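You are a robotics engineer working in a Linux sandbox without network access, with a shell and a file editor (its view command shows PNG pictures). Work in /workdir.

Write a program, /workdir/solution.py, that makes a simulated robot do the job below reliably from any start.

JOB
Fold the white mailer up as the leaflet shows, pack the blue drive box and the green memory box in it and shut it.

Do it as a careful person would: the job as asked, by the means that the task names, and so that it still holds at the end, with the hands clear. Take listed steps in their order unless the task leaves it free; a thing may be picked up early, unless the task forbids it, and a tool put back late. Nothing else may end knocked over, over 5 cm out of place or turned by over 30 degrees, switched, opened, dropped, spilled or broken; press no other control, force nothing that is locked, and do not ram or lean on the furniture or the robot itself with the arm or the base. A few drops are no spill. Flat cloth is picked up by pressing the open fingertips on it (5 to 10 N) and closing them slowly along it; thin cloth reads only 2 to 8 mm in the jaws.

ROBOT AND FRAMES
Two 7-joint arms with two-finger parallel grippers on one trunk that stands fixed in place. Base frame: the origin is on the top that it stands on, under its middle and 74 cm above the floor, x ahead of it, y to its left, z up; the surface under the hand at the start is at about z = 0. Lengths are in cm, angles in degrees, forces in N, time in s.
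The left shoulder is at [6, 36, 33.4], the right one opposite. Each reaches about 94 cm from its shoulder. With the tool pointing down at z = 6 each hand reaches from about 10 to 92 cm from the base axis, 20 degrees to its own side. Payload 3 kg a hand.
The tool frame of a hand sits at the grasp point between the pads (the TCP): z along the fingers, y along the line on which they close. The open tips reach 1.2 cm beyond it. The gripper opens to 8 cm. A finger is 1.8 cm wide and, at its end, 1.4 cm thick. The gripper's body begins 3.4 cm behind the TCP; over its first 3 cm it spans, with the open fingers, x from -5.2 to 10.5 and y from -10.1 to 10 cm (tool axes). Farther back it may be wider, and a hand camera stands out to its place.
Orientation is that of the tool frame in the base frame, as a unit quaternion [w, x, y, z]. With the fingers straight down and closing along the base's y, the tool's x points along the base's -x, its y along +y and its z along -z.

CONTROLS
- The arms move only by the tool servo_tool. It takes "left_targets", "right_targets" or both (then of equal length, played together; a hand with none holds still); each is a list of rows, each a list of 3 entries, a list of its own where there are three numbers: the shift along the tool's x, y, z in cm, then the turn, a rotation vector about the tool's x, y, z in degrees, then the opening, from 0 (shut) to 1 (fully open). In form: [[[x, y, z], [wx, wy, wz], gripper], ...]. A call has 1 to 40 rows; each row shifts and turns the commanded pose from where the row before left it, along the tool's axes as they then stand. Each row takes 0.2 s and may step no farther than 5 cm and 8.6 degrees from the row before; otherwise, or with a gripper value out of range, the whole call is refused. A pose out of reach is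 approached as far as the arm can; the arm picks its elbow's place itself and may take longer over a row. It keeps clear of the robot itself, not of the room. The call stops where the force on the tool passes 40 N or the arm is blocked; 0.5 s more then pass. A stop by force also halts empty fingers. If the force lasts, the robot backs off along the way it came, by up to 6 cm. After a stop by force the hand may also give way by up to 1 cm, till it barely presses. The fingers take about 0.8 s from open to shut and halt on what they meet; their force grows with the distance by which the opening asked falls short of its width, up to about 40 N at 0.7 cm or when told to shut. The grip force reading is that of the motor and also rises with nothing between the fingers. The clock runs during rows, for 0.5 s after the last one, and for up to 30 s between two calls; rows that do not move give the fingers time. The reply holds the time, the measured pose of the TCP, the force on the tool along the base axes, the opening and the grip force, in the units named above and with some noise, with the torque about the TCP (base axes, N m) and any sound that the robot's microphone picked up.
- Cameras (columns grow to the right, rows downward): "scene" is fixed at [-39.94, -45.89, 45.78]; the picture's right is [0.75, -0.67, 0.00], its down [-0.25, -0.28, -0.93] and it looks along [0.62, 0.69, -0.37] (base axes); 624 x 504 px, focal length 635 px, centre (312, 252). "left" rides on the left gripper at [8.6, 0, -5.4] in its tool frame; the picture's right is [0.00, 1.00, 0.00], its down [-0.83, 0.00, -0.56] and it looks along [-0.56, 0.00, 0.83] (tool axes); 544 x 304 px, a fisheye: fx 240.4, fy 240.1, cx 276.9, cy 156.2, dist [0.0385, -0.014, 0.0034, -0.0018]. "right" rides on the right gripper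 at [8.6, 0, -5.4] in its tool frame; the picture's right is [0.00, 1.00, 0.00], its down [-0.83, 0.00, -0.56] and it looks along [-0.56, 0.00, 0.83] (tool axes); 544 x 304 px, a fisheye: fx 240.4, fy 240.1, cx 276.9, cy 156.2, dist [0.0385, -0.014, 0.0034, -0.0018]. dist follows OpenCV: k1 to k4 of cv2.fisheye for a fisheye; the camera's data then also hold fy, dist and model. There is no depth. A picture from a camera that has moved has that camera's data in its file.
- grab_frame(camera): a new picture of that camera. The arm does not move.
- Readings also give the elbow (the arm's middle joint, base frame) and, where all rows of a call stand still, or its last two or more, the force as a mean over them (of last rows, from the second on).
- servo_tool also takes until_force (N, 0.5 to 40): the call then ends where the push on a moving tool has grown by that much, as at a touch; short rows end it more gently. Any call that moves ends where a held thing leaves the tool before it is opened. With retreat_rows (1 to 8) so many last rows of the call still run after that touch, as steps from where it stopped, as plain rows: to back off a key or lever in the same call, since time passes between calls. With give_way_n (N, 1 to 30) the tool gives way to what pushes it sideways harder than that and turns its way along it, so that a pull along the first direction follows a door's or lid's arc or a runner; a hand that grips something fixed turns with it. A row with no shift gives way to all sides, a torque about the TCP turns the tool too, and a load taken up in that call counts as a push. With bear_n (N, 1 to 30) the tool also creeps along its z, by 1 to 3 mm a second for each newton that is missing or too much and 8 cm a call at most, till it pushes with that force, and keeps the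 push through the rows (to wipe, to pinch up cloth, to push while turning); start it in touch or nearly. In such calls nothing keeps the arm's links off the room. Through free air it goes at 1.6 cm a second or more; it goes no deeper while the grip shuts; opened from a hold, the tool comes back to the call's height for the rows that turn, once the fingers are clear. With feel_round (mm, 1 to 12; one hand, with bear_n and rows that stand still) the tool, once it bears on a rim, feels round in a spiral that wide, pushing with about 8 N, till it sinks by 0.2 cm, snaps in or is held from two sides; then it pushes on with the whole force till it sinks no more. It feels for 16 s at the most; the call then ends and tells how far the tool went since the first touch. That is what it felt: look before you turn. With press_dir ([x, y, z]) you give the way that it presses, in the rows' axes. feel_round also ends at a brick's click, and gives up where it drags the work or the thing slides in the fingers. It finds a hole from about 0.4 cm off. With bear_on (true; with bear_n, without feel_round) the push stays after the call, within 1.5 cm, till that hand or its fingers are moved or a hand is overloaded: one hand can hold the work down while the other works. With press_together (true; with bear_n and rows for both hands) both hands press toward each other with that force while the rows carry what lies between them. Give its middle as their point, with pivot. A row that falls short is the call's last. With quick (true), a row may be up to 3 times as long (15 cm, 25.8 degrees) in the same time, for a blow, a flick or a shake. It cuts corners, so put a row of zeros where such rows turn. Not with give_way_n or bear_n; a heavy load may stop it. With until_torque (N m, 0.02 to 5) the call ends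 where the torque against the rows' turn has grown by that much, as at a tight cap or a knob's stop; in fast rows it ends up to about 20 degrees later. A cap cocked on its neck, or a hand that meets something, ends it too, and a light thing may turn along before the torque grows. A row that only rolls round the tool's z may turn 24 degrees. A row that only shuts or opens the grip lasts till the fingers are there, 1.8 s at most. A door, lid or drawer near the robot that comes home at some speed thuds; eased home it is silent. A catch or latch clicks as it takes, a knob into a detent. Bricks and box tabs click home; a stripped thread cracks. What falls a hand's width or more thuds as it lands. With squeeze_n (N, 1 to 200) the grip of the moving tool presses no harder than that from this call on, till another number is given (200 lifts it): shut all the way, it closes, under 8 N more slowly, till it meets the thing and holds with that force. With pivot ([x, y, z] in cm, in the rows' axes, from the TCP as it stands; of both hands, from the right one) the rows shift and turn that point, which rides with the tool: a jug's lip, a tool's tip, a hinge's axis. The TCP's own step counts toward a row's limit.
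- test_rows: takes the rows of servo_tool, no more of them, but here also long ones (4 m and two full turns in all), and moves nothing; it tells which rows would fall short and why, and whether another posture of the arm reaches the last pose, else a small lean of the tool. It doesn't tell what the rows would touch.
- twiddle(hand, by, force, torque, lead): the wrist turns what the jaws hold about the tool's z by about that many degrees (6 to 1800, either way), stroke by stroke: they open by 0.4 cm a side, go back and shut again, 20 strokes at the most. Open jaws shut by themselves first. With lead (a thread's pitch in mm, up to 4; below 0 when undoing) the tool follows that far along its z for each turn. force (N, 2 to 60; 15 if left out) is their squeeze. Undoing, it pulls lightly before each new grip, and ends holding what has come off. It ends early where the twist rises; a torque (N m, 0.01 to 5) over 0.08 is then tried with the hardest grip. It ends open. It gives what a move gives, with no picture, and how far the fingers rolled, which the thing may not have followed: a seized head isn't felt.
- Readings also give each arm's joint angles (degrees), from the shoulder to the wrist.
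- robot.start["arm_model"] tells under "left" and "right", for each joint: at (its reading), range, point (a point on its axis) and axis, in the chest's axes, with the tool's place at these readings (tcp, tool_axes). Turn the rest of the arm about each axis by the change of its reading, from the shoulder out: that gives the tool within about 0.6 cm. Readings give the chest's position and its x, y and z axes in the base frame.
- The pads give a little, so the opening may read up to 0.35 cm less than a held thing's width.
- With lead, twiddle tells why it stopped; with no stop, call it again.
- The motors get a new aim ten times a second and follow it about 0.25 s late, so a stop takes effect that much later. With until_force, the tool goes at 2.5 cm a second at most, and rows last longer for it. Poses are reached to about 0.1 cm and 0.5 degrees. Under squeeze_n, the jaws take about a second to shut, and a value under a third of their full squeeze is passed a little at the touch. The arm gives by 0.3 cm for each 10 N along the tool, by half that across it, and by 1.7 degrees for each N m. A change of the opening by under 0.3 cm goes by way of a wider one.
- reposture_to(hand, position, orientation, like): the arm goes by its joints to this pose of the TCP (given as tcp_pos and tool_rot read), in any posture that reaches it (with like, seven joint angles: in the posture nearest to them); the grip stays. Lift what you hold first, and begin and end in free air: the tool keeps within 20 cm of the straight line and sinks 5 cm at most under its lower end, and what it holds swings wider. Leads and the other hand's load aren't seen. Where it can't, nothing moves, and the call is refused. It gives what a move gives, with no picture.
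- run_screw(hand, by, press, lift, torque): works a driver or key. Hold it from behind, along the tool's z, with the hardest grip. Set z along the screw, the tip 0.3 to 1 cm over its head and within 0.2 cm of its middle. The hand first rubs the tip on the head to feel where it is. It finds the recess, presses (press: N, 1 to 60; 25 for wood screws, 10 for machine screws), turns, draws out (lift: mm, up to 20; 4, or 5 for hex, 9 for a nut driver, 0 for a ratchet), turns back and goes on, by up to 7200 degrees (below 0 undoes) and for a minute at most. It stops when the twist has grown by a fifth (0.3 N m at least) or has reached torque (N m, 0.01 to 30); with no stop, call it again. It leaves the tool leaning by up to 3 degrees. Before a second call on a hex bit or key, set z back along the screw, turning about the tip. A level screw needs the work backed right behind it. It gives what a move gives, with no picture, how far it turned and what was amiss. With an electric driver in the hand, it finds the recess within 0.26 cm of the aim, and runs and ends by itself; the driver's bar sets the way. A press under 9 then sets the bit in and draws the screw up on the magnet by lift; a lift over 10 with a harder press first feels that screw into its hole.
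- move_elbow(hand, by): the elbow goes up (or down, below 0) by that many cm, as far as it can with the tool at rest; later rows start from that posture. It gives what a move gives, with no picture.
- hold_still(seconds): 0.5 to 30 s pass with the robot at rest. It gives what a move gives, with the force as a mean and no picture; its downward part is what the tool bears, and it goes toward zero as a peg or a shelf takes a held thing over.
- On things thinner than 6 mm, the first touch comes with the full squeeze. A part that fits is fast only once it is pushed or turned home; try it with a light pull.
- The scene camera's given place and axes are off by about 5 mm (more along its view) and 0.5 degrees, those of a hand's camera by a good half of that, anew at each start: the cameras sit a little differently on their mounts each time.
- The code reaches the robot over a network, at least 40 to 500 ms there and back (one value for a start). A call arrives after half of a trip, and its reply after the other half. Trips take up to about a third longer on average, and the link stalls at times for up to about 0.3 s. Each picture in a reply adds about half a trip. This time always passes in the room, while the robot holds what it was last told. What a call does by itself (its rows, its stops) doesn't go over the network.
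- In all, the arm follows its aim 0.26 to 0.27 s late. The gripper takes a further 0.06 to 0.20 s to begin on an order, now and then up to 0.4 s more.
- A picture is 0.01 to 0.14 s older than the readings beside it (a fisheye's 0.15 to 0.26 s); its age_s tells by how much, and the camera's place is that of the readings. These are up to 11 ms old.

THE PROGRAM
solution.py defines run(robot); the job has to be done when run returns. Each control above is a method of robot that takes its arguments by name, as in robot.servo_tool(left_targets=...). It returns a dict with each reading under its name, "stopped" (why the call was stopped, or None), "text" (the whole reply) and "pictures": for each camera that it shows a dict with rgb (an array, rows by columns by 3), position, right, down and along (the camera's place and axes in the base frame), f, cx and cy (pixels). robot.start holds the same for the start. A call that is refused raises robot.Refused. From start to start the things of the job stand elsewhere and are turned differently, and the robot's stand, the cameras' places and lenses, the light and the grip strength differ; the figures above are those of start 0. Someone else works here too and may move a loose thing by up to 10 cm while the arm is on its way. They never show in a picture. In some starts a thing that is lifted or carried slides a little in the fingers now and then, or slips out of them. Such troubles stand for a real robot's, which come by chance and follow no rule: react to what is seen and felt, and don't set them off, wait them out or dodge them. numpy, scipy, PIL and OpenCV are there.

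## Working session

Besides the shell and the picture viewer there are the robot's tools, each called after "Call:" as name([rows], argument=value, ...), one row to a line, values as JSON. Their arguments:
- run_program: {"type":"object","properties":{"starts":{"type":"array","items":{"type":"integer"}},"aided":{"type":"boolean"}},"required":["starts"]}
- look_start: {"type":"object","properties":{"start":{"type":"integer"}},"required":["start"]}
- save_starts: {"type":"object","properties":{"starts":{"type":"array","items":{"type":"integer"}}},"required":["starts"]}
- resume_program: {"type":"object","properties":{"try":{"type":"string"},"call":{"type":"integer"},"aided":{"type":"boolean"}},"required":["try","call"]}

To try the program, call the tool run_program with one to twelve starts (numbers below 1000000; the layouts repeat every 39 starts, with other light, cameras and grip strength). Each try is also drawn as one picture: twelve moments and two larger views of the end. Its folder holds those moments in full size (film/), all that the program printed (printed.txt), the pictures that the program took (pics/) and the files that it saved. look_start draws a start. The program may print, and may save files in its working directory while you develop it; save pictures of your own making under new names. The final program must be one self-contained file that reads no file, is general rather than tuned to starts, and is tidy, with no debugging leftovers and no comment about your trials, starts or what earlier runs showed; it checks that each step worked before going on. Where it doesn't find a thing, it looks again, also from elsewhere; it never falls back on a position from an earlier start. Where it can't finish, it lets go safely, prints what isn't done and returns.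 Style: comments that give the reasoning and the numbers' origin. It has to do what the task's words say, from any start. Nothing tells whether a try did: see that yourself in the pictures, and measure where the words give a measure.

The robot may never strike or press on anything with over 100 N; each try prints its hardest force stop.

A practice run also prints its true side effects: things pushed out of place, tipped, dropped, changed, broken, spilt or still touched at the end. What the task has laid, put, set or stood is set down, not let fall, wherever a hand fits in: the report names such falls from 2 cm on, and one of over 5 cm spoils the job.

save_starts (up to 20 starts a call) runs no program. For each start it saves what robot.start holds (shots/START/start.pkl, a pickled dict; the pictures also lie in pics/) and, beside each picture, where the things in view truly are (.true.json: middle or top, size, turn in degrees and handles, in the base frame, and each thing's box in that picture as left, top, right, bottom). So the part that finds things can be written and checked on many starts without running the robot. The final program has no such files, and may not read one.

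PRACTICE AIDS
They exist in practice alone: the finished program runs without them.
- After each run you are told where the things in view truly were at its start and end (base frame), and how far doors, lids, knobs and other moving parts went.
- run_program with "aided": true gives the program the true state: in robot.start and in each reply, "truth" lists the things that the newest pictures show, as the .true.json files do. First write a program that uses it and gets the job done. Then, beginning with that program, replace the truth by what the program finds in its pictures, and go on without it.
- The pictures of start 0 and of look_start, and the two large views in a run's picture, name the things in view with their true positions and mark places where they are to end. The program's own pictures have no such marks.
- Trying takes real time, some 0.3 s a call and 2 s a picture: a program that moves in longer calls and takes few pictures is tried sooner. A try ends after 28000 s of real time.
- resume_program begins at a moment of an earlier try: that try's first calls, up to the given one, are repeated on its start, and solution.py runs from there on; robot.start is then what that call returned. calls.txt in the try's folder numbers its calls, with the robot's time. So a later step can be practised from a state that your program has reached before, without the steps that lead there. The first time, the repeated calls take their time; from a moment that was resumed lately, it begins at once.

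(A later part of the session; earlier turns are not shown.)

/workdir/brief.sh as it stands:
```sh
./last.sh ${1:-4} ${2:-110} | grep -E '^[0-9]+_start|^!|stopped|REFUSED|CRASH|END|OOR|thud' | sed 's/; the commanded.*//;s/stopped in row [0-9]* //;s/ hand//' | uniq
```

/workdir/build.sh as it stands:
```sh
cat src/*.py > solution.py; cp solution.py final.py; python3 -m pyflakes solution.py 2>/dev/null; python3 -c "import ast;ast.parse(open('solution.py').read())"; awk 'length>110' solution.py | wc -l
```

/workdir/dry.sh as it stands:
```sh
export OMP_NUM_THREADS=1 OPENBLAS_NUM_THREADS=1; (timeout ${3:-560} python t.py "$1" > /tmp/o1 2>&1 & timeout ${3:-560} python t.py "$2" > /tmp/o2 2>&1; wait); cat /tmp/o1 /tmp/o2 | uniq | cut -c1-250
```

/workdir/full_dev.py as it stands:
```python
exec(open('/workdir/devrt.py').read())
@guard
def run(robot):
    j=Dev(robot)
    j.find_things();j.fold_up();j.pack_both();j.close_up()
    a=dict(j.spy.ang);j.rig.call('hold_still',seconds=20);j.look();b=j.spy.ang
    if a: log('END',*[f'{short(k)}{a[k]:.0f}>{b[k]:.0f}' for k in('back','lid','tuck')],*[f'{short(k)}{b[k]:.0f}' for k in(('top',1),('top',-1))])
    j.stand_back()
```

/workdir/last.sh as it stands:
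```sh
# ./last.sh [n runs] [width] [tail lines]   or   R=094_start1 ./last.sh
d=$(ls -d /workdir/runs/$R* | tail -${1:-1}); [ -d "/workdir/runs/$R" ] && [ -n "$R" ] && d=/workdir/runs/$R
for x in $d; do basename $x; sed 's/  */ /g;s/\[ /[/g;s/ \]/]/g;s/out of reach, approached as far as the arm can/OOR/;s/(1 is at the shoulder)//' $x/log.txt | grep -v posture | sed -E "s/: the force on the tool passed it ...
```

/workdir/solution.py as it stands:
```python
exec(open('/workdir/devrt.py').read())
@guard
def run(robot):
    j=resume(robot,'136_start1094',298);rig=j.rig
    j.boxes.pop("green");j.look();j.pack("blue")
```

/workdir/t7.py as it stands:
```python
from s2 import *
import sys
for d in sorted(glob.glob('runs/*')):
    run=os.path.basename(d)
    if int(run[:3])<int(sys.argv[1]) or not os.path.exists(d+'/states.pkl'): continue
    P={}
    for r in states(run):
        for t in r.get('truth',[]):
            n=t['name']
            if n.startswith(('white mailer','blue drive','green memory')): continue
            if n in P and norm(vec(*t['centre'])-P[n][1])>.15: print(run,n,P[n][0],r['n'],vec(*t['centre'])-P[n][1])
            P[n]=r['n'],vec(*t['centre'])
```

```bash
cd /workdir && sh build.sh && sh dry.sh 2>&1 | tail -3 | cut -c1-200; cp full_dev.py solution.py
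```

```text
0
  File "<string>", line 0
    
SyntaxError: invalid syntax
```

Call:
run_program(starts=[1105,1106,1107,1108,1109,1110,1111,1112,1113,1114,1115,1116], aided=true)

```text
start 1105: the program ran to its end; ended at 1025 s after 351 calls; force stops 1, the hardest at 40 N; side effects: none; picture: runs/139_start1105/film.png
truly, at the start (base frame, cm): white mailer middle [18.6, 12.8, 0.2], turned 102.0 degrees; blue drive box middle [16.1, -20.2, 0.8], turned 18.0 degrees; white mailer inside top [18.2, 12.7, 0.3], turned 102.0 degrees; green memory box middle [20.3, 54.6, 0.8], turned -77.0 degrees; white mailer left front ear middle [28.9, 3.9, 0.2], turned to -0.0 degrees (shut 90.0, open 0.0); white mailer front wall middle [26.8, 14.5, 0.2], turned to 0.0 degrees (shut 90.0, open 0.0); white mailer left outer wall middle [21.0, 1.3, 0.2], turned to -0.0 degrees (shut 90.0, open 0.0); white mailer left wall top middle [21.7, -2.0, 0.2], turned to 0.0 degrees (shut 90.0, open 0.0); white mailer left inner wall middle [22.4, -5.1, 0.2], turned to 0.0 degrees (shut 90.0, open 0.0); white mailer right front ear middle [24.5, 25.1, 0.2], turned to -0.0 degrees (shut 90.0, open 0.0); white mailer left back ear middle [12.8, 0.5, 0.2], turned to 0.0 degrees (shut 90.0, open 0.0)
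truly, at the end (base frame, cm): white mailer middle [27.7, -10.0, 0.2], turned 60.0 degrees; white mailer left wall top middle [23.4, -17.4, 6.1], turned to 85.6 degrees (shut 90.0, open 0.0); white mailer left outer wall middle [23.3, -17.6, 3.1], turned to 89.5 degrees (shut 90.0, open 0.0); white mailer left inner wall middle [23.6, -17.0, 3.2], turned to 93.7 degrees (shut 90.0, open 0.0); white mailer left lid wing middle [23.3, -16.3, 3.8], turned to 88.9 degrees (shut 90.0, open 0.0)
truly, parts that move: white mailer left front ear turns from 90 (shut) to 0 (open) degrees: -0 at the start, -0 to 143.9 on the way, 89.4 at the end; white mailer front wall turns from 90 (shut) to 0 (open) degrees: 0 at the start, -0.4 to 87.6 on the way, 84 at the end; white mailer left outer wall turns from 90 (shut) to 0 (open) degrees: -0 at the start, -0.1 to 90.4 on the way, 89.5 at the end; white mailer left wall top turns from 90 (shut) to 0 (open) degrees: 0 at the start, -0.7 to 90.7 on the way, 85.6 at the end; white mailer left inner wall turns from 90 (shut) to 0 (open) degrees: 0 at the start, 0 to 108.9 on the way, 93.7 at the end; white mailer right front ear turns from 90 (shut) to 0 (open) degrees: -0 at the start, -0 to 142.5 on the way, 89.4 at the end; white mailer left back ear turns from 90 (shut) to 0 (open) degrees: 0 at the start, 0 to 144.2 on the way, 89.4 at the end; white mailer right inner wall turns from 90 (shut) to 0 (open) degrees: 0 at the start, 0 to 107.9 on the way, 89.9 at the end

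start 1106: the program ran to its end; ended at 1057 s after 335 calls; force stops 0; side effects: none; picture: runs/139_start1106/film.png
truly, at the start (base frame, cm): white mailer middle [30.0, -16.2, 0.2], turned 73.0 degrees; blue drive box middle [25.2, -45.6, 0.8], turned 20.0 degrees; white mailer inside top [29.6, -16.1, 0.3], turned 73.0 degrees; green memory box middle [18.8, 12.4, 0.8], turned 157.0 degrees; white mailer right front ear middle [41.1, -8.3, 0.2], turned to -0.0 degrees (shut 90.0, open 0.0); white mailer right inner wall middle [35.5, 1.2, 0.2], turned to 0.0 degrees (shut 90.0, open 0.0); white mailer right wall top middle [34.5, -1.9, 0.2], turned to 0.0 degrees (shut 90.0, open 0.0); white mailer right outer wall middle [33.5, -5.0, 0.2], turned to -0.0 degrees (shut 90.0, open 0.0); white mailer front wall middle [37.9, -18.7, 0.2], turned to 0.0 degrees (shut 90.0, open 0.0); white mailer right back ear middle [25.4, -3.4, 0.2], turned to 0.0 degrees (shut 90.0, open 0.0); white mailer left front ear middle [34.5, -29.1, 0.2], turned to -0.0 degrees (shut 90.0, open 0.0); white mailer back wall middle [22.0, -13.7, 0.2], turned to -0.0 degrees (shut 90.0, open 0.0)
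truly, at the end (base frame, cm): white mailer left wall top middle [23.4, -17.1, 6.1], turned to 85.9 degrees (shut 90.0, open 0.0); white mailer left lid wing middle [23.9, -16.3, 3.9], turned to 91.0 degrees (shut 90.0, open 0.0); white mailer left outer wall middle [23.2, -17.3, 3.1], turned to 89.5 degrees (shut 90.0, open 0.0); white mailer left inner wall middle [23.6, -16.7, 3.2], turned to 93.4 degrees (shut 90.0, open 0.0)
truly, parts that move: white mailer right front ear turns from 90 (shut) to 0 (open) degrees: -0 at the start, -0 to 142 on the way, 89.4 at the end; white mailer right inner wall turns from 90 (shut) to 0 (open) degrees: 0 at the start, 0 to 109.4 on the way, 89.3 at the end; white mailer right wall top turns from 90 (shut) to 0 (open) degrees: 0 at the start, 0 to 97.3 on the way, 90 at the end; white mailer right outer wall turns from 90 (shut) to 0 (open) degrees: -0 at the start, -0 to 90.6 on the way, 89.5 at the end; white mailer front wall turns from 90 (shut) to 0 (open) degrees: 0 at the start, 0 to 85.7 on the way, 84.1 at the end; white mailer right back ear turns from 90 (shut) to 0 (open) degrees: 0 at the start, 0 to 143.6 on the way, 89.5 at the end; white mailer left front ear turns from 90 (shut) to 0 (open) degrees: -0 at the start, -0 to 143.4 on the way, 89.4 at the end; white mailer back wall turns from 90 (shut) to 0 (open) degrees: -0 at the start, -0.1 to 91.3 on the way, 91.2 at the end

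start 1107: the program ran to its end; ended at 718 s after 305 calls; force stops 1, the hardest at 40 N; side effects: none; picture: runs/139_start1107/film.png
truly, at the start (base frame, cm): white mailer middle [21.4, -5.7, 0.2], turned 71.0 degrees; blue drive box middle [27.0, -27.7, 0.8], turned 28.0 degrees; white mailer inside top [21.0, -5.6, 0.3], turned 71.0 degrees; green memory box middle [20.3, 21.6, 0.8], turned -174.0 degrees; white mailer left front ear middle [25.6, -18.7, 0.2], turned to -0.0 degrees (shut 90.0, open 0.0); white mailer right front ear middle [32.7, 1.9, 0.2], turned to -0.0 degrees (shut 90.0, open 0.0)
truly, at the end (base frame, cm): white mailer middle [60.1, -1.4, -65.5], turned 7.0 degrees; blue drive box middle [28.7, -58.0, 0.8], turned 180.0 degrees; white mailer inside top [60.1, -1.9, -65.5], turned 7.0 degrees; green memory box middle [32.0, 27.0, 0.8], turned 90.0 degrees
truly, parts that move: white mailer left front ear turns from 90 (shut) to 0 (open) degrees: -0 at the start, -0 to 143.5 on the way, 77.7 at the end; white mailer right front ear turns from 90 (shut) to 0 (open) degrees: -0 at the start, -0 to 143.4 on the way, 86.7 at the end; white mailer left inner wall turns from 90 (shut) to 0 (open) degrees: 0 at the start, 0 to 1.3 on the way, 1.3 at the end; white mailer right inner wall turns from 90 (shut) to 0 (open) degrees: 0 at the start, 0 to 124.4 on the way, 81.3 at the end; white mailer right back ear turns from 90 (shut) to 0 (open) degrees: 0 at the start, 0 to 142.2 on the way, 86.4 at the end; white mailer right wall top turns from 90 (shut) to 0 (open) degrees: 0 at the start, 0 to 70.6 on the way, 39.5 at the end; white mailer right outer wall turns from 90 (shut) to 0 (open) degrees: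 -0 at the start, -0 to 90.5 on the way, 84.9 at the end; white mailer right lid wing turns from 90 (shut) to 0 (open) degrees: 0 at the start, 0 to 0.1 on the way, 0.1 at the end

start 1108: the program ran to its end; ended at 1081 s after 345 calls; force stops 0; side effects: none; picture: runs/139_start1108/film.png
truly, at the start (base frame, cm): white mailer middle [24.2, 13.2, 0.2], turned 97.0 degrees; blue drive box middle [2.8, -14.7, 0.8], turned 14.0 degrees; white mailer inside top [23.8, 13.1, 0.3], turned 97.0 degrees; green memory box middle [25.7, 47.5, 0.8], turned 68.0 degrees; white mailer left front ear middle [33.6, 3.3, 0.2], turned to -0.0 degrees (shut 90.0, open 0.0); white mailer front wall middle [32.5, 14.1, 0.2], turned to 0.0 degrees (shut 90.0, open 0.0); white mailer left outer wall middle [25.6, 1.4, 0.2], turned to -0.0 degrees (shut 90.0, open 0.0); white mailer left wall top middle [26.0, -1.8, 0.2], turned to 0.0 degrees (shut 90.0, open 0.0); white mailer left inner wall middle [26.4, -5.0, 0.2], turned to 0.0 degrees (shut 90.0, open 0.0); white mailer right front ear middle [31.1, 24.9, 0.2], turned to -0.0 degrees (shut 90.0, open 0.0); white mailer left back ear middle [17.3, 1.4, 0.2], turned to 0.0 degrees (shut 90.0, open 0.0); white mailer right outer wall middle [22.8, 24.9, 0.2], turned to -0.0 degrees (shut 90.0, open 0.0); white mailer back wall middle [15.9, 12.2, 0.2], turned to -0.0 degrees (shut 90.0, open 0.0); white mailer right wall top middle [22.4, 28.1, 0.2], turned to 0.0 degrees (shut 90.0, open 0.0); white mailer right inner wall middle [22.1, 31.3, 0.2], turned to 0.0 degrees (shut 90.0, open 0.0)
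truly, at the end (base frame, cm): white mailer middle [28.0, -9.4, 0.2], turned 60.0 degrees; white mailer left wall top middle [23.8, -16.8, 6.1], turned to 84.2 degrees (shut 90.0, open 0.0); white mailer left front ear middle [26.7, -18.4, 3.2], turned to 89.4 degrees (shut 90.0, open 0.0); white mailer left outer wall middle [23.7, -17.1, 3.1], turned to 89.5 degrees (shut 90.0, open 0.0); white mailer left lid wing middle [24.3, -16.0, 3.8], turned to 93.1 degrees (shut 90.0, open 0.0); white mailer left inner wall middle [24.0, -16.5, 3.2], turned to 95.0 degrees (shut 90.0, open 0.0)
truly, parts that move: white mailer left front ear turns from 90 (shut) to 0 (open) degrees: -0 at the start, -0 to 143.2 on the way, 89.4 at the end; white mailer front wall turns from 90 (shut) to 0 (open) degrees: 0 at the start, -0.4 to 87.7 on the way, 83.9 at the end; white mailer left outer wall turns from 90 (shut) to 0 (open) degrees: -0 at the start, -0.1 to 90.4 on the way, 89.5 at the end; white mailer left wall top turns from 90 (shut) to 0 (open) degrees: 0 at the start, -0.7 to 90.4 on the way, 84.2 at the end; white mailer left inner wall turns from 90 (shut) to 0 (open) degrees: 0 at the start, 0 to 110.6 on the way, 95 at the end; white mailer right front ear turns from 90 (shut) to 0 (open) degrees: -0 at the start, -0 to 141.5 on the way, 89.4 at the end; white mailer left back ear turns from 90 (shut) to 0 (open) degrees: 0 at the start, 0 to 143.7 on the way, 89.5 at the end; white mailer right outer wall turns from 90 (shut) to 0 (open) degrees: -0 at the start, -0 to 90.4 on the way, 89.5 at the end

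start 1109: the program ran to its end; ended at 1028 s after 332 calls; force stops 0; side effects: none; picture: runs/139_start1109/film.png
truly, at the start (base frame, cm): white mailer middle [21.9, -21.2, 0.2], turned 51.0 degrees; blue drive box middle [22.5, -57.5, 0.8], turned -62.0 degrees; white mailer inside top [21.6, -21.0, 0.3], turned 51.0 degrees; green memory box middle [9.3, 19.6, 0.8], turned 156.0 degrees; white mailer right front ear middle [35.1, -17.9, 0.2], turned to -0.0 degrees (shut 90.0, open 0.0); white mailer right inner wall middle [33.4, -6.9, 0.2], turned to 0.0 degrees (shut 90.0, open 0.0); white mailer right wall top middle [31.4, -9.4, 0.2], turned to 0.0 degrees (shut 90.0, open 0.0); white mailer right outer wall middle [29.3, -12.0, 0.2], turned to -0.0 degrees (shut 90.0, open 0.0); white mailer front wall middle [28.4, -26.4, 0.2], turned to 0.0 degrees (shut 90.0, open 0.0)
truly, at the end (base frame, cm): white mailer left wall top middle [23.7, -17.1, 6.1], turned to 84.9 degrees (shut 90.0, open 0.0); white mailer left lid wing middle [24.1, -16.4, 3.9], turned to 89.5 degrees (shut 90.0, open 0.0); white mailer left outer wall middle [23.5, -17.3, 3.1], turned to 89.5 degrees (shut 90.0, open 0.0); white mailer left inner wall middle [23.9, -16.7, 3.2], turned to 94.4 degrees (shut 90.0, open 0.0)
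truly, parts that move: white mailer right front ear turns from 90 (shut) to 0 (open) degrees: -0 at the start, -0 to 141.8 on the way, 89.4 at the end; white mailer right inner wall turns from 90 (shut) to 0 (open) degrees: 0 at the start, 0 to 103 on the way, 89.8 at the end; white mailer right wall top turns from 90 (shut) to 0 (open) degrees: 0 at the start, 0 to 98 on the way, 89.5 at the end; white mailer right outer wall turns from 90 (shut) to 0 (open) degrees: -0 at the start, -0 to 90.4 on the way, 89.5 at the end; white mailer front wall turns from 90 (shut) to 0 (open) degrees: 0 at the start, 0 to 87.2 on the way, 84 at the end; white mailer left front ear turns from 90 (shut) to 0 (open) degrees: -0 at the start, -0 to 145.1 on the way, 89.4 at the end; white mailer left outer wall turns from 90 (shut) to 0 (open) degrees: -0 at the start, -0 to 90.4 on the way, 89.5 at the end; white mailer left wall top turns from 90 (shut) to 0 (open) degrees: 0 at the start, -0.7 to 90.4 on the way, 84.9 at the end

start 1110: the program ran to its end; ended at 1244 s after 393 calls; force stops 1, the hardest at 40 N; side effects: none; picture: runs/139_start1110/film.png
truly, at the start (base frame, cm): white mailer middle [12.8, -19.1, 0.2], turned -69.0 degrees; blue drive box middle [31.0, 14.7, 0.8], turned 85.0 degrees; white mailer inside top [13.1, -18.9, 0.3], turned -69.0 degrees; green memory box middle [14.3, -59.2, 0.8], turned -149.0 degrees; mailer leaflet middle [52.4, -18.2, 13.3], turned -92.0 degrees; white mailer tuck flap middle [35.6, -10.5, 0.2], turned to -0.0 degrees (shut 90.0, open 0.0); white mailer lid middle [28.2, -13.3, 0.2], turned to -0.0 degrees (shut 90.0, open 0.0); white mailer left lid wing middle [24.8, -4.0, 0.2], turned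 to 0.0 degrees (shut 90.0, open 0.0); white mailer right lid wing middle [31.8, -22.5, 0.2], turned to 0.0 degrees (shut 90.0, open 0.0); white mailer back wall middle [20.6, -16.1, 0.2], turned to -0.0 degrees (shut 90.0, open 0.0); white mailer left back ear middle [16.6, -6.0, 0.2], turned to 0.0 degrees (shut 90.0, open 0.0); white mailer right back ear middle [24.3, -26.4, 0.2], turned to 0.0 degrees (shut 90.0, open 0.0)
truly, at the end (base frame, cm): white mailer middle [24.1, -10.0, 0.2], turned 104.0 degrees; white mailer left wall top middle [26.2, -18.3, 6.1], turned to 87.6 degrees (shut 90.0, open 0.0); white mailer left lid wing middle [26.0, -17.5, 4.0], turned to 88.4 degrees (shut 90.0, open 0.0); white mailer left outer wall middle [26.3, -18.6, 3.1], turned to 89.5 degrees (shut 90.0, open 0.0); white mailer left inner wall middle [26.1, -17.9, 3.2], turned to 92.1 degrees (shut 90.0, open 0.0); mailer leaflet middle [52.4, -18.2, 13.3], turned -92.0 degrees
truly, parts that move: white mailer tuck flap turns from 90 (shut) to 0 (open) degrees: -0 at the start, -0 to 98.3 on the way, 91.1 at the end; white mailer lid turns from 90 (shut) to 0 (open) degrees: -0 at the start, -2.2 to 87.7 on the way, 87.7 at the end; white mailer left lid wing turns from 90 (shut) to 0 (open) degrees: 0 at the start, -0.5 to 152.1 on the way, 88.4 at the end; white mailer right lid wing turns from 90 (shut) to 0 (open) degrees: 0 at the start, 0 to 159.9 on the way, 92.3 at the end; white mailer back wall turns from 90 (shut) to 0 (open) degrees: -0 at the start, -0 to 91.3 on the way, 91.2 at the end; white mailer left back ear turns from 90 (shut) to 0 (open) degrees: 0 at the start, 0 to 144.5 on the way, 89.5 at the end; white mailer right back ear turns from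 90 (shut) to 0 (open) degrees: 0 at the start, 0 to 143.6 on the way, 89.5 at the end; white mailer right inner wall turns from 90 (shut) to 0 (open) degrees: 0 at the start, 0 to 110.5 on the way, 91.4 at the end

start 1111: the program ran to its end; ended at 1022 s after 353 calls; force stops 2, the hardest at 51 N; side effects: none; picture: runs/139_start1111/film.png
truly, at the start (base frame, cm): white mailer middle [12.7, -8.5, 0.2], turned -89.0 degrees; blue drive box middle [36.0, 21.8, 0.8], turned 101.0 degrees; white mailer inside top [13.1, -8.5, 0.3], turned -89.0 degrees; green memory box middle [34.1, -28.1, 0.8], turned -175.0 degrees; mailer leaflet middle [55.8, 12.7, 13.3], turned -85.0 degrees; mug middle [63.0, -45.0, 4.8], turned -50.0 degrees; white mailer tuck flap middle [37.0, -8.0, 0.2], turned to -0.0 degrees (shut 90.0, open 0.0); white mailer left lid wing middle [29.1, 1.7, 0.2], turned to 0.0 degrees (shut 90.0, open 0.0); insulating tape middle [66.0, -31.0, 1.0], turned -90.0 degrees; white mailer lid middle [29.2, -8.1, 0.2], turned to -0.0 degrees (shut 90.0, open 0.0); white mailer left back ear middle [20.7, 2.6, 0.2], turned to 0.0 degrees (shut 90.0, open 0.0); white mailer right lid wing middle [29.5, -18.0, 0.2], turned to 0.0 degrees (shut 90.0, open 0.0)
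truly, at the end (base frame, cm): white mailer left wall top middle [26.1, -18.4, 6.1], turned to 87.7 degrees (shut 90.0, open 0.0); white mailer left outer wall middle [26.2, -18.8, 3.1], turned to 89.5 degrees (shut 90.0, open 0.0); white mailer left lid wing middle [26.0, -17.7, 4.0], turned to 88.5 degrees (shut 90.0, open 0.0); white mailer left inner wall middle [26.0, -18.1, 3.2], turned to 92.0 degrees (shut 90.0, open 0.0)
truly, parts that move: white mailer tuck flap turns from 90 (shut) to 0 (open) degrees: -0 at the start, -0 to 100.3 on the way, 90.8 at the end; white mailer left lid wing turns from 90 (shut) to 0 (open) degrees: 0 at the start, -0.2 to 151.3 on the way, 88.5 at the end; white mailer lid turns from 90 (shut) to 0 (open) degrees: -0 at the start, -2.1 to 88.1 on the way, 88 at the end; white mailer left back ear turns from 90 (shut) to 0 (open) degrees: 0 at the start, 0 to 143.6 on the way, 89.5 at the end; white mailer right lid wing turns from 90 (shut) to 0 (open) degrees: 0 at the start, 0 to 159.7 on the way, 92 at the end; white mailer right inner wall turns from 90 (shut) to 0 (open) degrees: 0 at the start, 0 to 108.9 on the way, 90.4 at the end; white mailer left inner wall turns from 90 (shut) to 0 (open) degrees: 0 at the start, 0 to 110.1 on the way, 92 at the end; white mailer left wall top turns from 90 (shut) to 0 (open) degrees: 0 at the start, -0.6 to 90.6 on the way, 87.7 at the end

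start 1112: the program ran to its end; ended at 1060 s after 380 calls; force stops 0; side effects: none; picture: runs/139_start1112/film.png
truly, at the start (base frame, cm): white mailer middle [14.5, -14.8, 0.2], turned -116.0 degrees; blue drive box middle [3.8, 15.9, 0.8], turned 11.0 degrees; white mailer inside top [14.9, -15.0, 0.3], turned -116.0 degrees; green memory box middle [25.4, -46.3, 0.8], turned 103.0 degrees; mailer leaflet middle [55.9, -6.2, 13.3], turned -77.0 degrees; white mailer left lid wing middle [33.7, -13.3, 0.2], turned to 0.0 degrees (shut 90.0, open 0.0); white mailer left back ear middle [26.7, -8.7, 0.2], turned to 0.0 degrees (shut 90.0, open 0.0); white mailer left inner wall middle [22.6, 1.6, 0.2], turned to 0.0 degrees (shut 90.0, open 0.0); white mailer left wall top middle [21.2, -1.3, 0.2], turned to 0.0 degrees (shut 90.0, open 0.0); white mailer tuck flap middle [36.3, -25.6, 0.2], turned to -0.0 degrees (shut 90.0, open 0.0); white mailer lid middle [29.3, -22.2, 0.2], turned to -0.0 degrees (shut 90.0, open 0.0); white mailer left outer wall middle [19.7, -4.2, 0.2], turned to -0.0 degrees (shut 90.0, open 0.0); white mailer back wall middle [22.0, -18.5, 0.2], turned to -0.0 degrees (shut 90.0, open 0.0); white mailer left front ear middle [12.0, -1.4, 0.2], turned to -0.0 degrees (shut 90.0, open 0.0)
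truly, at the end (base frame, cm): white mailer left wall top middle [26.2, -18.3, 6.1], turned to 89.8 degrees (shut 90.0, open 0.0); white mailer left outer wall middle [26.3, -18.7, 3.1], turned to 89.5 degrees (shut 90.0, open 0.0); white mailer left lid wing middle [26.0, -17.5, 3.9], turned to 90.8 degrees (shut 90.0, open 0.0); white mailer left inner wall middle [26.1, -18.0, 3.2], turned to 89.5 degrees (shut 90.0, open 0.0)
truly, parts that move: white mailer left lid wing turns from 90 (shut) to 0 (open) degrees: 0 at the start, 0 to 158.1 on the way, 90.8 at the end; white mailer left back ear turns from 90 (shut) to 0 (open) degrees: 0 at the start, 0 to 142.3 on the way, 89.5 at the end; white mailer left inner wall turns from 90 (shut) to 0 (open) degrees: 0 at the start, 0 to 109.1 on the way, 89.5 at the end; white mailer left wall top turns from 90 (shut) to 0 (open) degrees: 0 at the start, -0.6 to 91 on the way, 89.8 at the end; white mailer tuck flap turns from 90 (shut) to 0 (open) degrees: -0 at the start, -0 to 102.5 on the way, 90.3 at the end; white mailer lid turns from 90 (shut) to 0 (open) degrees: -0 at the start, -1.5 to 88.7 on the way, 88.7 at the end; white mailer left outer wall turns from 90 (shut) to 0 (open) degrees: -0 at the start, -0 to 90.4 on the way, 89.5 at the end; white mailer back wall turns from 90 (shut) to 0 (open) degrees: -0 at the start, -0.2 to 91.3 on the way, 91.3 at the end

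start 1113: the program ran to its end; ended at 1022 s after 329 calls; force stops 0; side effects: none; picture: runs/139_start1113/film.png
truly, at the start (base frame, cm): white mailer middle [25.3, 1.3, 0.2], turned 67.0 degrees; blue drive box middle [27.8, -34.3, 0.8], turned 80.0 degrees; white mailer inside top [24.9, 1.5, 0.3], turned 67.0 degrees; green memory box middle [19.4, 27.6, 0.8], turned -57.0 degrees; white mailer left front ear middle [28.7, -11.9, 0.2], turned to -0.0 degrees (shut 90.0, open 0.0); white mailer front wall middle [32.9, -1.9, 0.2], turned to 0.0 degrees (shut 90.0, open 0.0); white mailer right inner wall middle [32.3, 18.2, 0.2], turned to 0.0 degrees (shut 90.0, open 0.0); white mailer right front ear middle [37.0, 8.2, 0.2], turned to -0.0 degrees (shut 90.0, open 0.0); white mailer right wall top middle [31.1, 15.2, 0.2], turned to 0.0 degrees (shut 90.0, open 0.0); white mailer left wall top middle [19.5, -12.6, 0.2], turned to 0.0 degrees (shut 90.0, open 0.0); white mailer left outer wall middle [20.7, -9.6, 0.2], turned to -0.0 degrees (shut 90.0, open 0.0); white mailer left inner wall middle [18.2, -15.6, 0.2], turned to 0.0 degrees (shut 90.0, open 0.0)
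truly, at the end (base frame, cm): white mailer middle [27.9, -9.9, 0.2], turned 59.0 degrees; white mailer left wall top middle [23.5, -17.3, 6.1], turned to 85.7 degrees (shut 90.0, open 0.0); white mailer left outer wall middle [23.4, -17.5, 3.1], turned to 89.5 degrees (shut 90.0, open 0.0); white mailer left inner wall middle [23.7, -16.9, 3.2], turned to 93.6 degrees (shut 90.0, open 0.0); white mailer left lid wing middle [23.3, -16.2, 3.8], turned to 89.0 degrees (shut 90.0, open 0.0)
truly, parts that move: white mailer left front ear turns from 90 (shut) to 0 (open) degrees: -0 at the start, -0 to 143.3 on the way, 89.4 at the end; white mailer front wall turns from 90 (shut) to 0 (open) degrees: 0 at the start, -0.4 to 88 on the way, 84 at the end; white mailer right inner wall turns from 90 (shut) to 0 (open) degrees: 0 at the start, 0 to 109.3 on the way, 90.3 at the end; white mailer right front ear turns from 90 (shut) to 0 (open) degrees: -0 at the start, -0 to 143.1 on the way, 89.4 at the end; white mailer right wall top turns from 90 (shut) to 0 (open) degrees: 0 at the start, 0 to 98.1 on the way, 89 at the end; white mailer left wall top turns from 90 (shut) to 0 (open) degrees: 0 at the start, -0.7 to 89.8 on the way, 85.7 at the end; white mailer left outer wall turns from 90 (shut) to 0 (open) degrees: -0 at the start, -0.1 to 90.3 on the way, 89.5 at the end; white mailer left inner wall turns from 90 (shut) to 0 (open) degrees: 0 at the start, 0 to 110.5 on the way, 93.6 at the end

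start 1114: the program ran to its end; ended at 1022 s after 375 calls; force stops 0; side effects: none; picture: runs/139_start1114/film.png
truly, at the start (base frame, cm): white mailer middle [13.0, 11.4, 0.2], turned -82.0 degrees; blue drive box middle [25.4, 35.8, 0.8], turned -45.0 degrees; white mailer inside top [13.4, 11.4, 0.3], turned -82.0 degrees; green memory box middle [3.5, -16.1, 0.8], turned 77.0 degrees; mailer leaflet middle [53.3, 15.2, 13.3], turned -72.0 degrees; white mailer tuck flap middle [37.2, 14.6, 0.2], turned to -0.0 degrees (shut 90.0, open 0.0); white mailer right lid wing middle [30.8, 3.8, 0.2], turned to 0.0 degrees (shut 90.0, open 0.0); white mailer lid middle [29.4, 13.5, 0.2], turned to -0.0 degrees (shut 90.0, open 0.0); white mailer left lid wing middle [28.2, 23.3, 0.2], turned to 0.0 degrees (shut 90.0, open 0.0); white mailer right back ear middle [22.6, 1.7, 0.2], turned to 0.0 degrees (shut 90.0, open 0.0); insulating tape middle [66.0, -21.0, 1.0], turned -90.0 degrees; white mailer back wall middle [21.3, 12.5, 0.2], turned to -0.0 degrees (shut 90.0, open 0.0)
truly, at the end (base frame, cm): white mailer left wall top middle [26.3, -18.4, 6.1], turned to 89.5 degrees (shut 90.0, open 0.0); white mailer left outer wall middle [26.4, -18.7, 3.1], turned to 89.5 degrees (shut 90.0, open 0.0); white mailer left lid wing middle [26.2, -17.6, 3.9], turned to 88.9 degrees (shut 90.0, open 0.0); white mailer left inner wall middle [26.2, -18.0, 3.2], turned to 89.8 degrees (shut 90.0, open 0.0)
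truly, parts that move: white mailer tuck flap turns from 90 (shut) to 0 (open) degrees: -0 at the start, -6 to 100.4 on the way, 90.5 at the end; white mailer right lid wing turns from 90 (shut) to 0 (open) degrees: 0 at the start, 0 to 158.2 on the way, 90.5 at the end; white mailer lid turns from 90 (shut) to 0 (open) degrees: -0 at the start, -2.2 to 88.5 on the way, 88.5 at the end; white mailer left lid wing turns from 90 (shut) to 0 (open) degrees: 0 at the start, -1.5 to 153.8 on the way, 88.9 at the end; white mailer right back ear turns from 90 (shut) to 0 (open) degrees: 0 at the start, 0 to 144.4 on the way, 89.5 at the end; white mailer back wall turns from 90 (shut) to 0 (open) degrees: -0 at the start, -0 to 91.3 on the way, 91.3 at the end; white mailer left back ear turns from 90 (shut) to 0 (open) degrees: 0 at the start, 0 to 141.5 on the way, 89.5 at the end; white mailer left inner wall turns from 90 (shut) to 0 (open) degrees: 0 at the start, 0 to 110.3 on the way, 89.8 at the end

start 1115: the program ran to its end; ended at 1091 s after 369 calls; force stops 1, the hardest at 40 N; side effects: none; picture: runs/139_start1115/film.png
truly, at the start (base frame, cm): white mailer middle [13.1, 10.4, 0.2], turned -86.0 degrees; blue drive box middle [28.4, 35.5, 0.8], turned 110.0 degrees; white mailer inside top [13.5, 10.4, 0.3], turned -86.0 degrees; green memory box middle [13.9, -18.6, 0.8], turned 28.0 degrees; mailer leaflet middle [51.4, 18.2, 13.3], turned -97.0 degrees; white mailer tuck flap middle [37.4, 12.0, 0.2], turned to -0.0 degrees (shut 90.0, open 0.0); white mailer lid middle [29.6, 11.5, 0.2], turned to -0.0 degrees (shut 90.0, open 0.0); white mailer right lid wing middle [30.3, 1.6, 0.2], turned to 0.0 degrees (shut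 90.0, open 0.0); white mailer left lid wing middle [29.0, 21.3, 0.2], turned to 0.0 degrees (shut 90.0, open 0.0); insulating tape middle [66.0, -21.0, 1.0], turned -90.0 degrees; white mailer left back ear middle [20.6, 21.8, 0.2], turned to 0.0 degrees (shut 90.0, open 0.0); white mailer left inner wall middle [11.9, 28.7, 0.2], turned to 0.0 degrees (shut 90.0, open 0.0)
truly, at the end (base frame, cm): white mailer left wall top middle [25.9, -18.4, 6.1], turned to 89.7 degrees (shut 90.0, open 0.0); white mailer left outer wall middle [26.0, -18.7, 3.1], turned to 89.5 degrees (shut 90.0, open 0.0); white mailer left lid wing middle [25.7, -17.4, 3.9], turned to 93.9 degrees (shut 90.0, open 0.0); white mailer left inner wall middle [25.8, -18.0, 3.2], turned to 89.6 degrees (shut 90.0, open 0.0); mailer leaflet middle [51.4, 18.2, 13.3], turned -97.0 degrees
truly, parts that move: white mailer tuck flap turns from 90 (shut) to 0 (open) degrees: -0 at the start, -0 to 100.9 on the way, 90.6 at the end; white mailer lid turns from 90 (shut) to 0 (open) degrees: -0 at the start, -2.9 to 88.4 on the way, 88.3 at the end; white mailer right lid wing turns from 90 (shut) to 0 (open) degrees: 0 at the start, 0 to 160.7 on the way, 90.8 at the end; white mailer left lid wing turns from 90 (shut) to 0 (open) degrees: 0 at the start, -0.2 to 163 on the way, 93.9 at the end; white mailer left back ear turns from 90 (shut) to 0 (open) degrees: 0 at the start, 0 to 142.6 on the way, 89.5 at the end; white mailer left inner wall turns from 90 (shut) to 0 (open) degrees: 0 at the start, 0 to 109.2 on the way, 89.6 at the end; white mailer back wall turns from 90 (shut) to 0 (open) degrees: -0 at the start, -0 to 91.3 on the way, 91.2 at the end; white mailer left outer wall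 turns from 90 (shut) to 0 (open) degrees: -0 at the start, -0 to 90 on the way, 89.5 at the end

start 1116: the program ran to its end; ended at 990 s after 350 calls; force stops 0; side effects: none; picture: runs/139_start1116/film.png
truly, at the start (base frame, cm): white mailer middle [22.1, 0.7, 0.2], turned 120.0 degrees; blue drive box middle [22.5, -26.7, 0.8], turned 25.0 degrees; white mailer inside top [21.8, 0.5, 0.3], turned 120.0 degrees; green memory box middle [27.1, 45.0, 0.8], turned -103.0 degrees; white mailer left front ear middle [34.6, -4.6, 0.2], turned to -0.0 degrees (shut 90.0, open 0.0); white mailer left inner wall middle [31.2, -15.2, 0.2], turned to 0.0 degrees (shut 90.0, open 0.0); white mailer left wall top middle [29.6, -12.4, 0.2], turned to 0.0 degrees (shut 90.0, open 0.0); white mailer left outer wall middle [28.0, -9.5, 0.2], turned to -0.0 degrees (shut 90.0, open 0.0); white mailer front wall middle [29.3, 4.9, 0.2], turned to 0.0 degrees (shut 90.0, open 0.0); white mailer right front ear middle [23.8, 14.2, 0.2], turned to -0.0 degrees (shut 90.0, open 0.0); white mailer left back ear middle [20.4, -12.8, 0.2], turned to 0.0 degrees (shut 90.0, open 0.0)
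truly, at the end (base frame, cm): white mailer left wall top middle [23.7, -17.2, 6.1], turned to 85.6 degrees (shut 90.0, open 0.0); white mailer left lid wing middle [24.1, -16.6, 3.9], turned to 88.9 degrees (shut 90.0, open 0.0); white mailer left outer wall middle [23.5, -17.5, 3.1], turned to 89.5 degrees (shut 90.0, open 0.0); white mailer left inner wall middle [23.8, -16.9, 3.2], turned to 93.7 degrees (shut 90.0, open 0.0)
truly, parts that move: white mailer left front ear turns from 90 (shut) to 0 (open) degrees: -0 at the start, -0 to 143.1 on the way, 89.4 at the end; white mailer left inner wall turns from 90 (shut) to 0 (open) degrees: 0 at the start, 0 to 109.5 on the way, 93.7 at the end; white mailer left wall top turns from 90 (shut) to 0 (open) degrees: 0 at the start, -0.7 to 90.5 on the way, 85.6 at the end; white mailer left outer wall turns from 90 (shut) to 0 (open) degrees: -0 at the start, -0.1 to 90.2 on the way, 89.5 at the end; white mailer front wall turns from 90 (shut) to 0 (open) degrees: 0 at the start, 0 to 85.5 on the way, 84.1 at the end; white mailer right front ear turns from 90 (shut) to 0 (open) degrees: -0 at the start, -0 to 143.4 on the way, 89.4 at the end; white mailer left back ear turns from 90 (shut) to 0 (open) degrees: 0 at the start, 0 to 144.6 on the way, 89.5 at the end; white mailer right wall top turns from 90 (shut) to 0 (open) degrees: 0 at the start, 0 to 96.9 on the way, 89.9 at the end
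```

```bash
cd /workdir && ./brief.sh 12; python3 t7.py 139; grep -h 'leant' runs/139*/log.txt | head
```

```text
139_start1105
! 32 setting the green box aside: the box is no longer where it was
 54>> (left) at 40 N
END B85>85 L96>96 T83>83 rt89 lt86
139_start1106
! 23 setting the green box aside: the box is not in the jaws
END B91>91 L88>88 T91>91 rt90 lt86
139_start1107
 151>> (left) at 40 N
 207>> stopped (left): the held thing left the tool
! 207 rolling a side over: stopped (left): the held thing left the tool
! again 216 rolling a side over
 274>> heard: thud
! 281 rolling a side over: the mailer does not look as it should
! 287 rolling a side over: the mailer does not look as it should
! 293 rolling a side over: the mailer does not look as it should
! 299 rolling a side over: the mailer does not look as it should
! 305 rolling a side over: the mailer does not look as it should
CRASH Unfinished('rolling a side over') [('fold_up', 184), ('side', 162), ('fold', 123), ('attempt', 72), ('at
139_start1108
END B91>91 L90>90 T89>89 rt89 lt84
139_start1109
END B91>91 L89>89 T90>90 rt90 lt85
139_start1110
 194>> (right) at 40 N
END B91>91 L88>88 T91>91 rt88 lt88
139_start1111
 26>> (right): the held thing left the tool
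 28>> (right) at 40 N
 30>> (right) at 51 N
! 30 setting the green box aside: (right) at 51 N (th
END B91>91 L88>88 T91>91 rt89 lt88
139_start1112
END B91>91 L89>89 T90>90 rt89 lt90
139_start1113
END B84>84 L96>96 T82>82 rt89 lt86
139_start1114
END B91>91 L88>88 T90>90 rt89 lt90
139_start1115
 188>> (right) at 40 N
END B91>91 L88>88 T91>91 rt88 lt90
139_start1116
 33>> (left): the held thing left the tool
! 34 setting the green box aside: the box is not in the jaws
END B91>91 L88>88 T91>91 rt90 lt86
```

```bash
cd /workdir && ls && wc -l src/*.py && ls -d */139_* runs/139_* 2>/dev/null | head -20
```

```text
__pycache__
arms.py
brief.sh
build.sh
cam.py
dev.py
devrt.py
dry.sh
ed.py
final.py
full_dev.py
good1.py
ksim.py
last.sh
lay.py
mk.sh
model.py
mont.py
pics
plan.py
pv.py
runs
s2.py
search.py
shots
solution.py
src
src_123
src_134
start0
t.py
t2.py
t3.py
t4.py
t5.py
t6.py
t7.py
t8.py
t9.py
view.py
vt.py
   110 src/a_head.py
    97 src/b_arm.py
    90 src/c_card.py
   188 src/d_plan.py
   155 src/e_rig.py
   340 src/f_see.py
   301 src/g_strokes.py
   261 src/h_bench.py
   319 src/i_move.py
   274 src/j_job.py
    14 src/k_run.py
  2149 total
runs/139_start1105
runs/139_start1105
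runs/139_start1106
runs/139_start1106
runs/139_start1107
runs/139_start1107
runs/139_start1108
runs/139_start1108
runs/139_start1109
runs/139_start1109
runs/139_start1110
runs/139_start1110
runs/139_start1111
runs/139_start1111
runs/139_start1112
runs/139_start1112
runs/139_start1113
runs/139_start1113
runs/139_start1114
runs/139_start1114
```

```bash
cd /workdir && cat last.sh brief.sh mk.sh build.sh t8.py
```

```text
# ./last.sh [n runs] [width] [tail lines]   or   R=094_start1 ./last.sh
d=$(ls -d /workdir/runs/$R* | tail -${1:-1}); [ -d "/workdir/runs/$R" ] && [ -n "$R" ] && d=/workdir/runs/$R
for x in $d; do basename $x; sed 's/  */ /g;s/\[ /[/g;s/ \]/]/g;s/out of reach, approached as far as the arm can/OOR/;s/(1 is at the shoulder)//' $x/log.txt | grep -v posture | sed -E "s/: the force on the tool passed its limit//;s/ \(the readings.*//;s/ [lr][0-9]+:-?0\.[0-2][0-9]//g;s/ true \[-?0\.[0-2]? -?0\.[0-2]? -?0\.[0-7]?\]//;s/ [lr][fb]e(89|90)//g;s/left ([0-9-])/L\1/g;s/right ([0-9-])/R\1/g" | cut -c1-${2:-200} | sed -E "s,(REFUSED.{26}).*,\1," | uniq | tail -${3:-200}; done
./last.sh ${1:-4} ${2:-110} | grep -E '^[0-9]+_start|^!|stopped|REFUSED|CRASH|END|OOR|thud' | sed 's/; the commanded.*//;s/stopped in row [0-9]* //;s/ hand//' | uniq
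# ./mk.sh 'code'  (fresh start)   or   ./mk.sh RUN CALL 'code'  (resume); code goes into run(), j = job
if [ $# -eq 1 ]; then H="j=Dev(robot)"; C="$1"; else H="j=resume(robot,'$1',$2)"; C="$3"; fi
printf "exec(open('/workdir/devrt.py').read())\n@guard\ndef run(robot):\n    %s;rig=j.rig\n" "$H" > /workdir/solution.py; echo "$C" | sed 's/^/    /' >> /workdir/solution.py
cat src/*.py > solution.py; cp solution.py final.py; python3 -m pyflakes solution.py 2>/dev/null; python3 -c "import ast;ast.parse(open('solution.py').read())"; awk 'length>110' solution.py | wc -l
from s2 import *
def trace(run,a,b,side):
    S=states(run);R=Rig.__new__(Rig)
    for r in S:
        if not a<=r['n']<=b: continue
        T={t['name']:t for t in r.get('truth',[])}
        ang={SH[n[13:]]:t['now'] for n,t in T.items() if 'now' in t and n.startswith('white')}
        if 'white mailer' not in T: print(r['n'],'no truth');continue
        t=T['white mailer'];I=inverse(on_table(*t['centre'][:2],t['yaw']));R.reading=r;h='left' if side==1 else 'right';o=OTHER[h]
        print(r['n'],np.array2string((I@R.pose(h)@shift(0,0,TIP))[:3,3],precision=2),(R.force(h)@I[:3,:3].T).round(),f'w{R.width(h):.2f}/{r[h+"_grip_force"]:.0f}','|',np.array2string((I@R.pose(o)@shift(0,0,TIP))[:3,3],precision=1),(R.force(o)@I[:3,:3].T).round(),' '.join(f'{short(k)}{ang.get(k,0):.0f}' for k in ['back','front',('back ear',side),('front ear',side),('outer',side),('top',side),('inner',side)]),'z%.1f'%t['centre'][2],'yaw%.1f'%t['yaw'],r['text'].count('click'),(r['stopped'] or '')[:10])
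if __name__=='__main__':
    import sys
    trace(sys.argv[1],*map(int,sys.argv[2:]))
```

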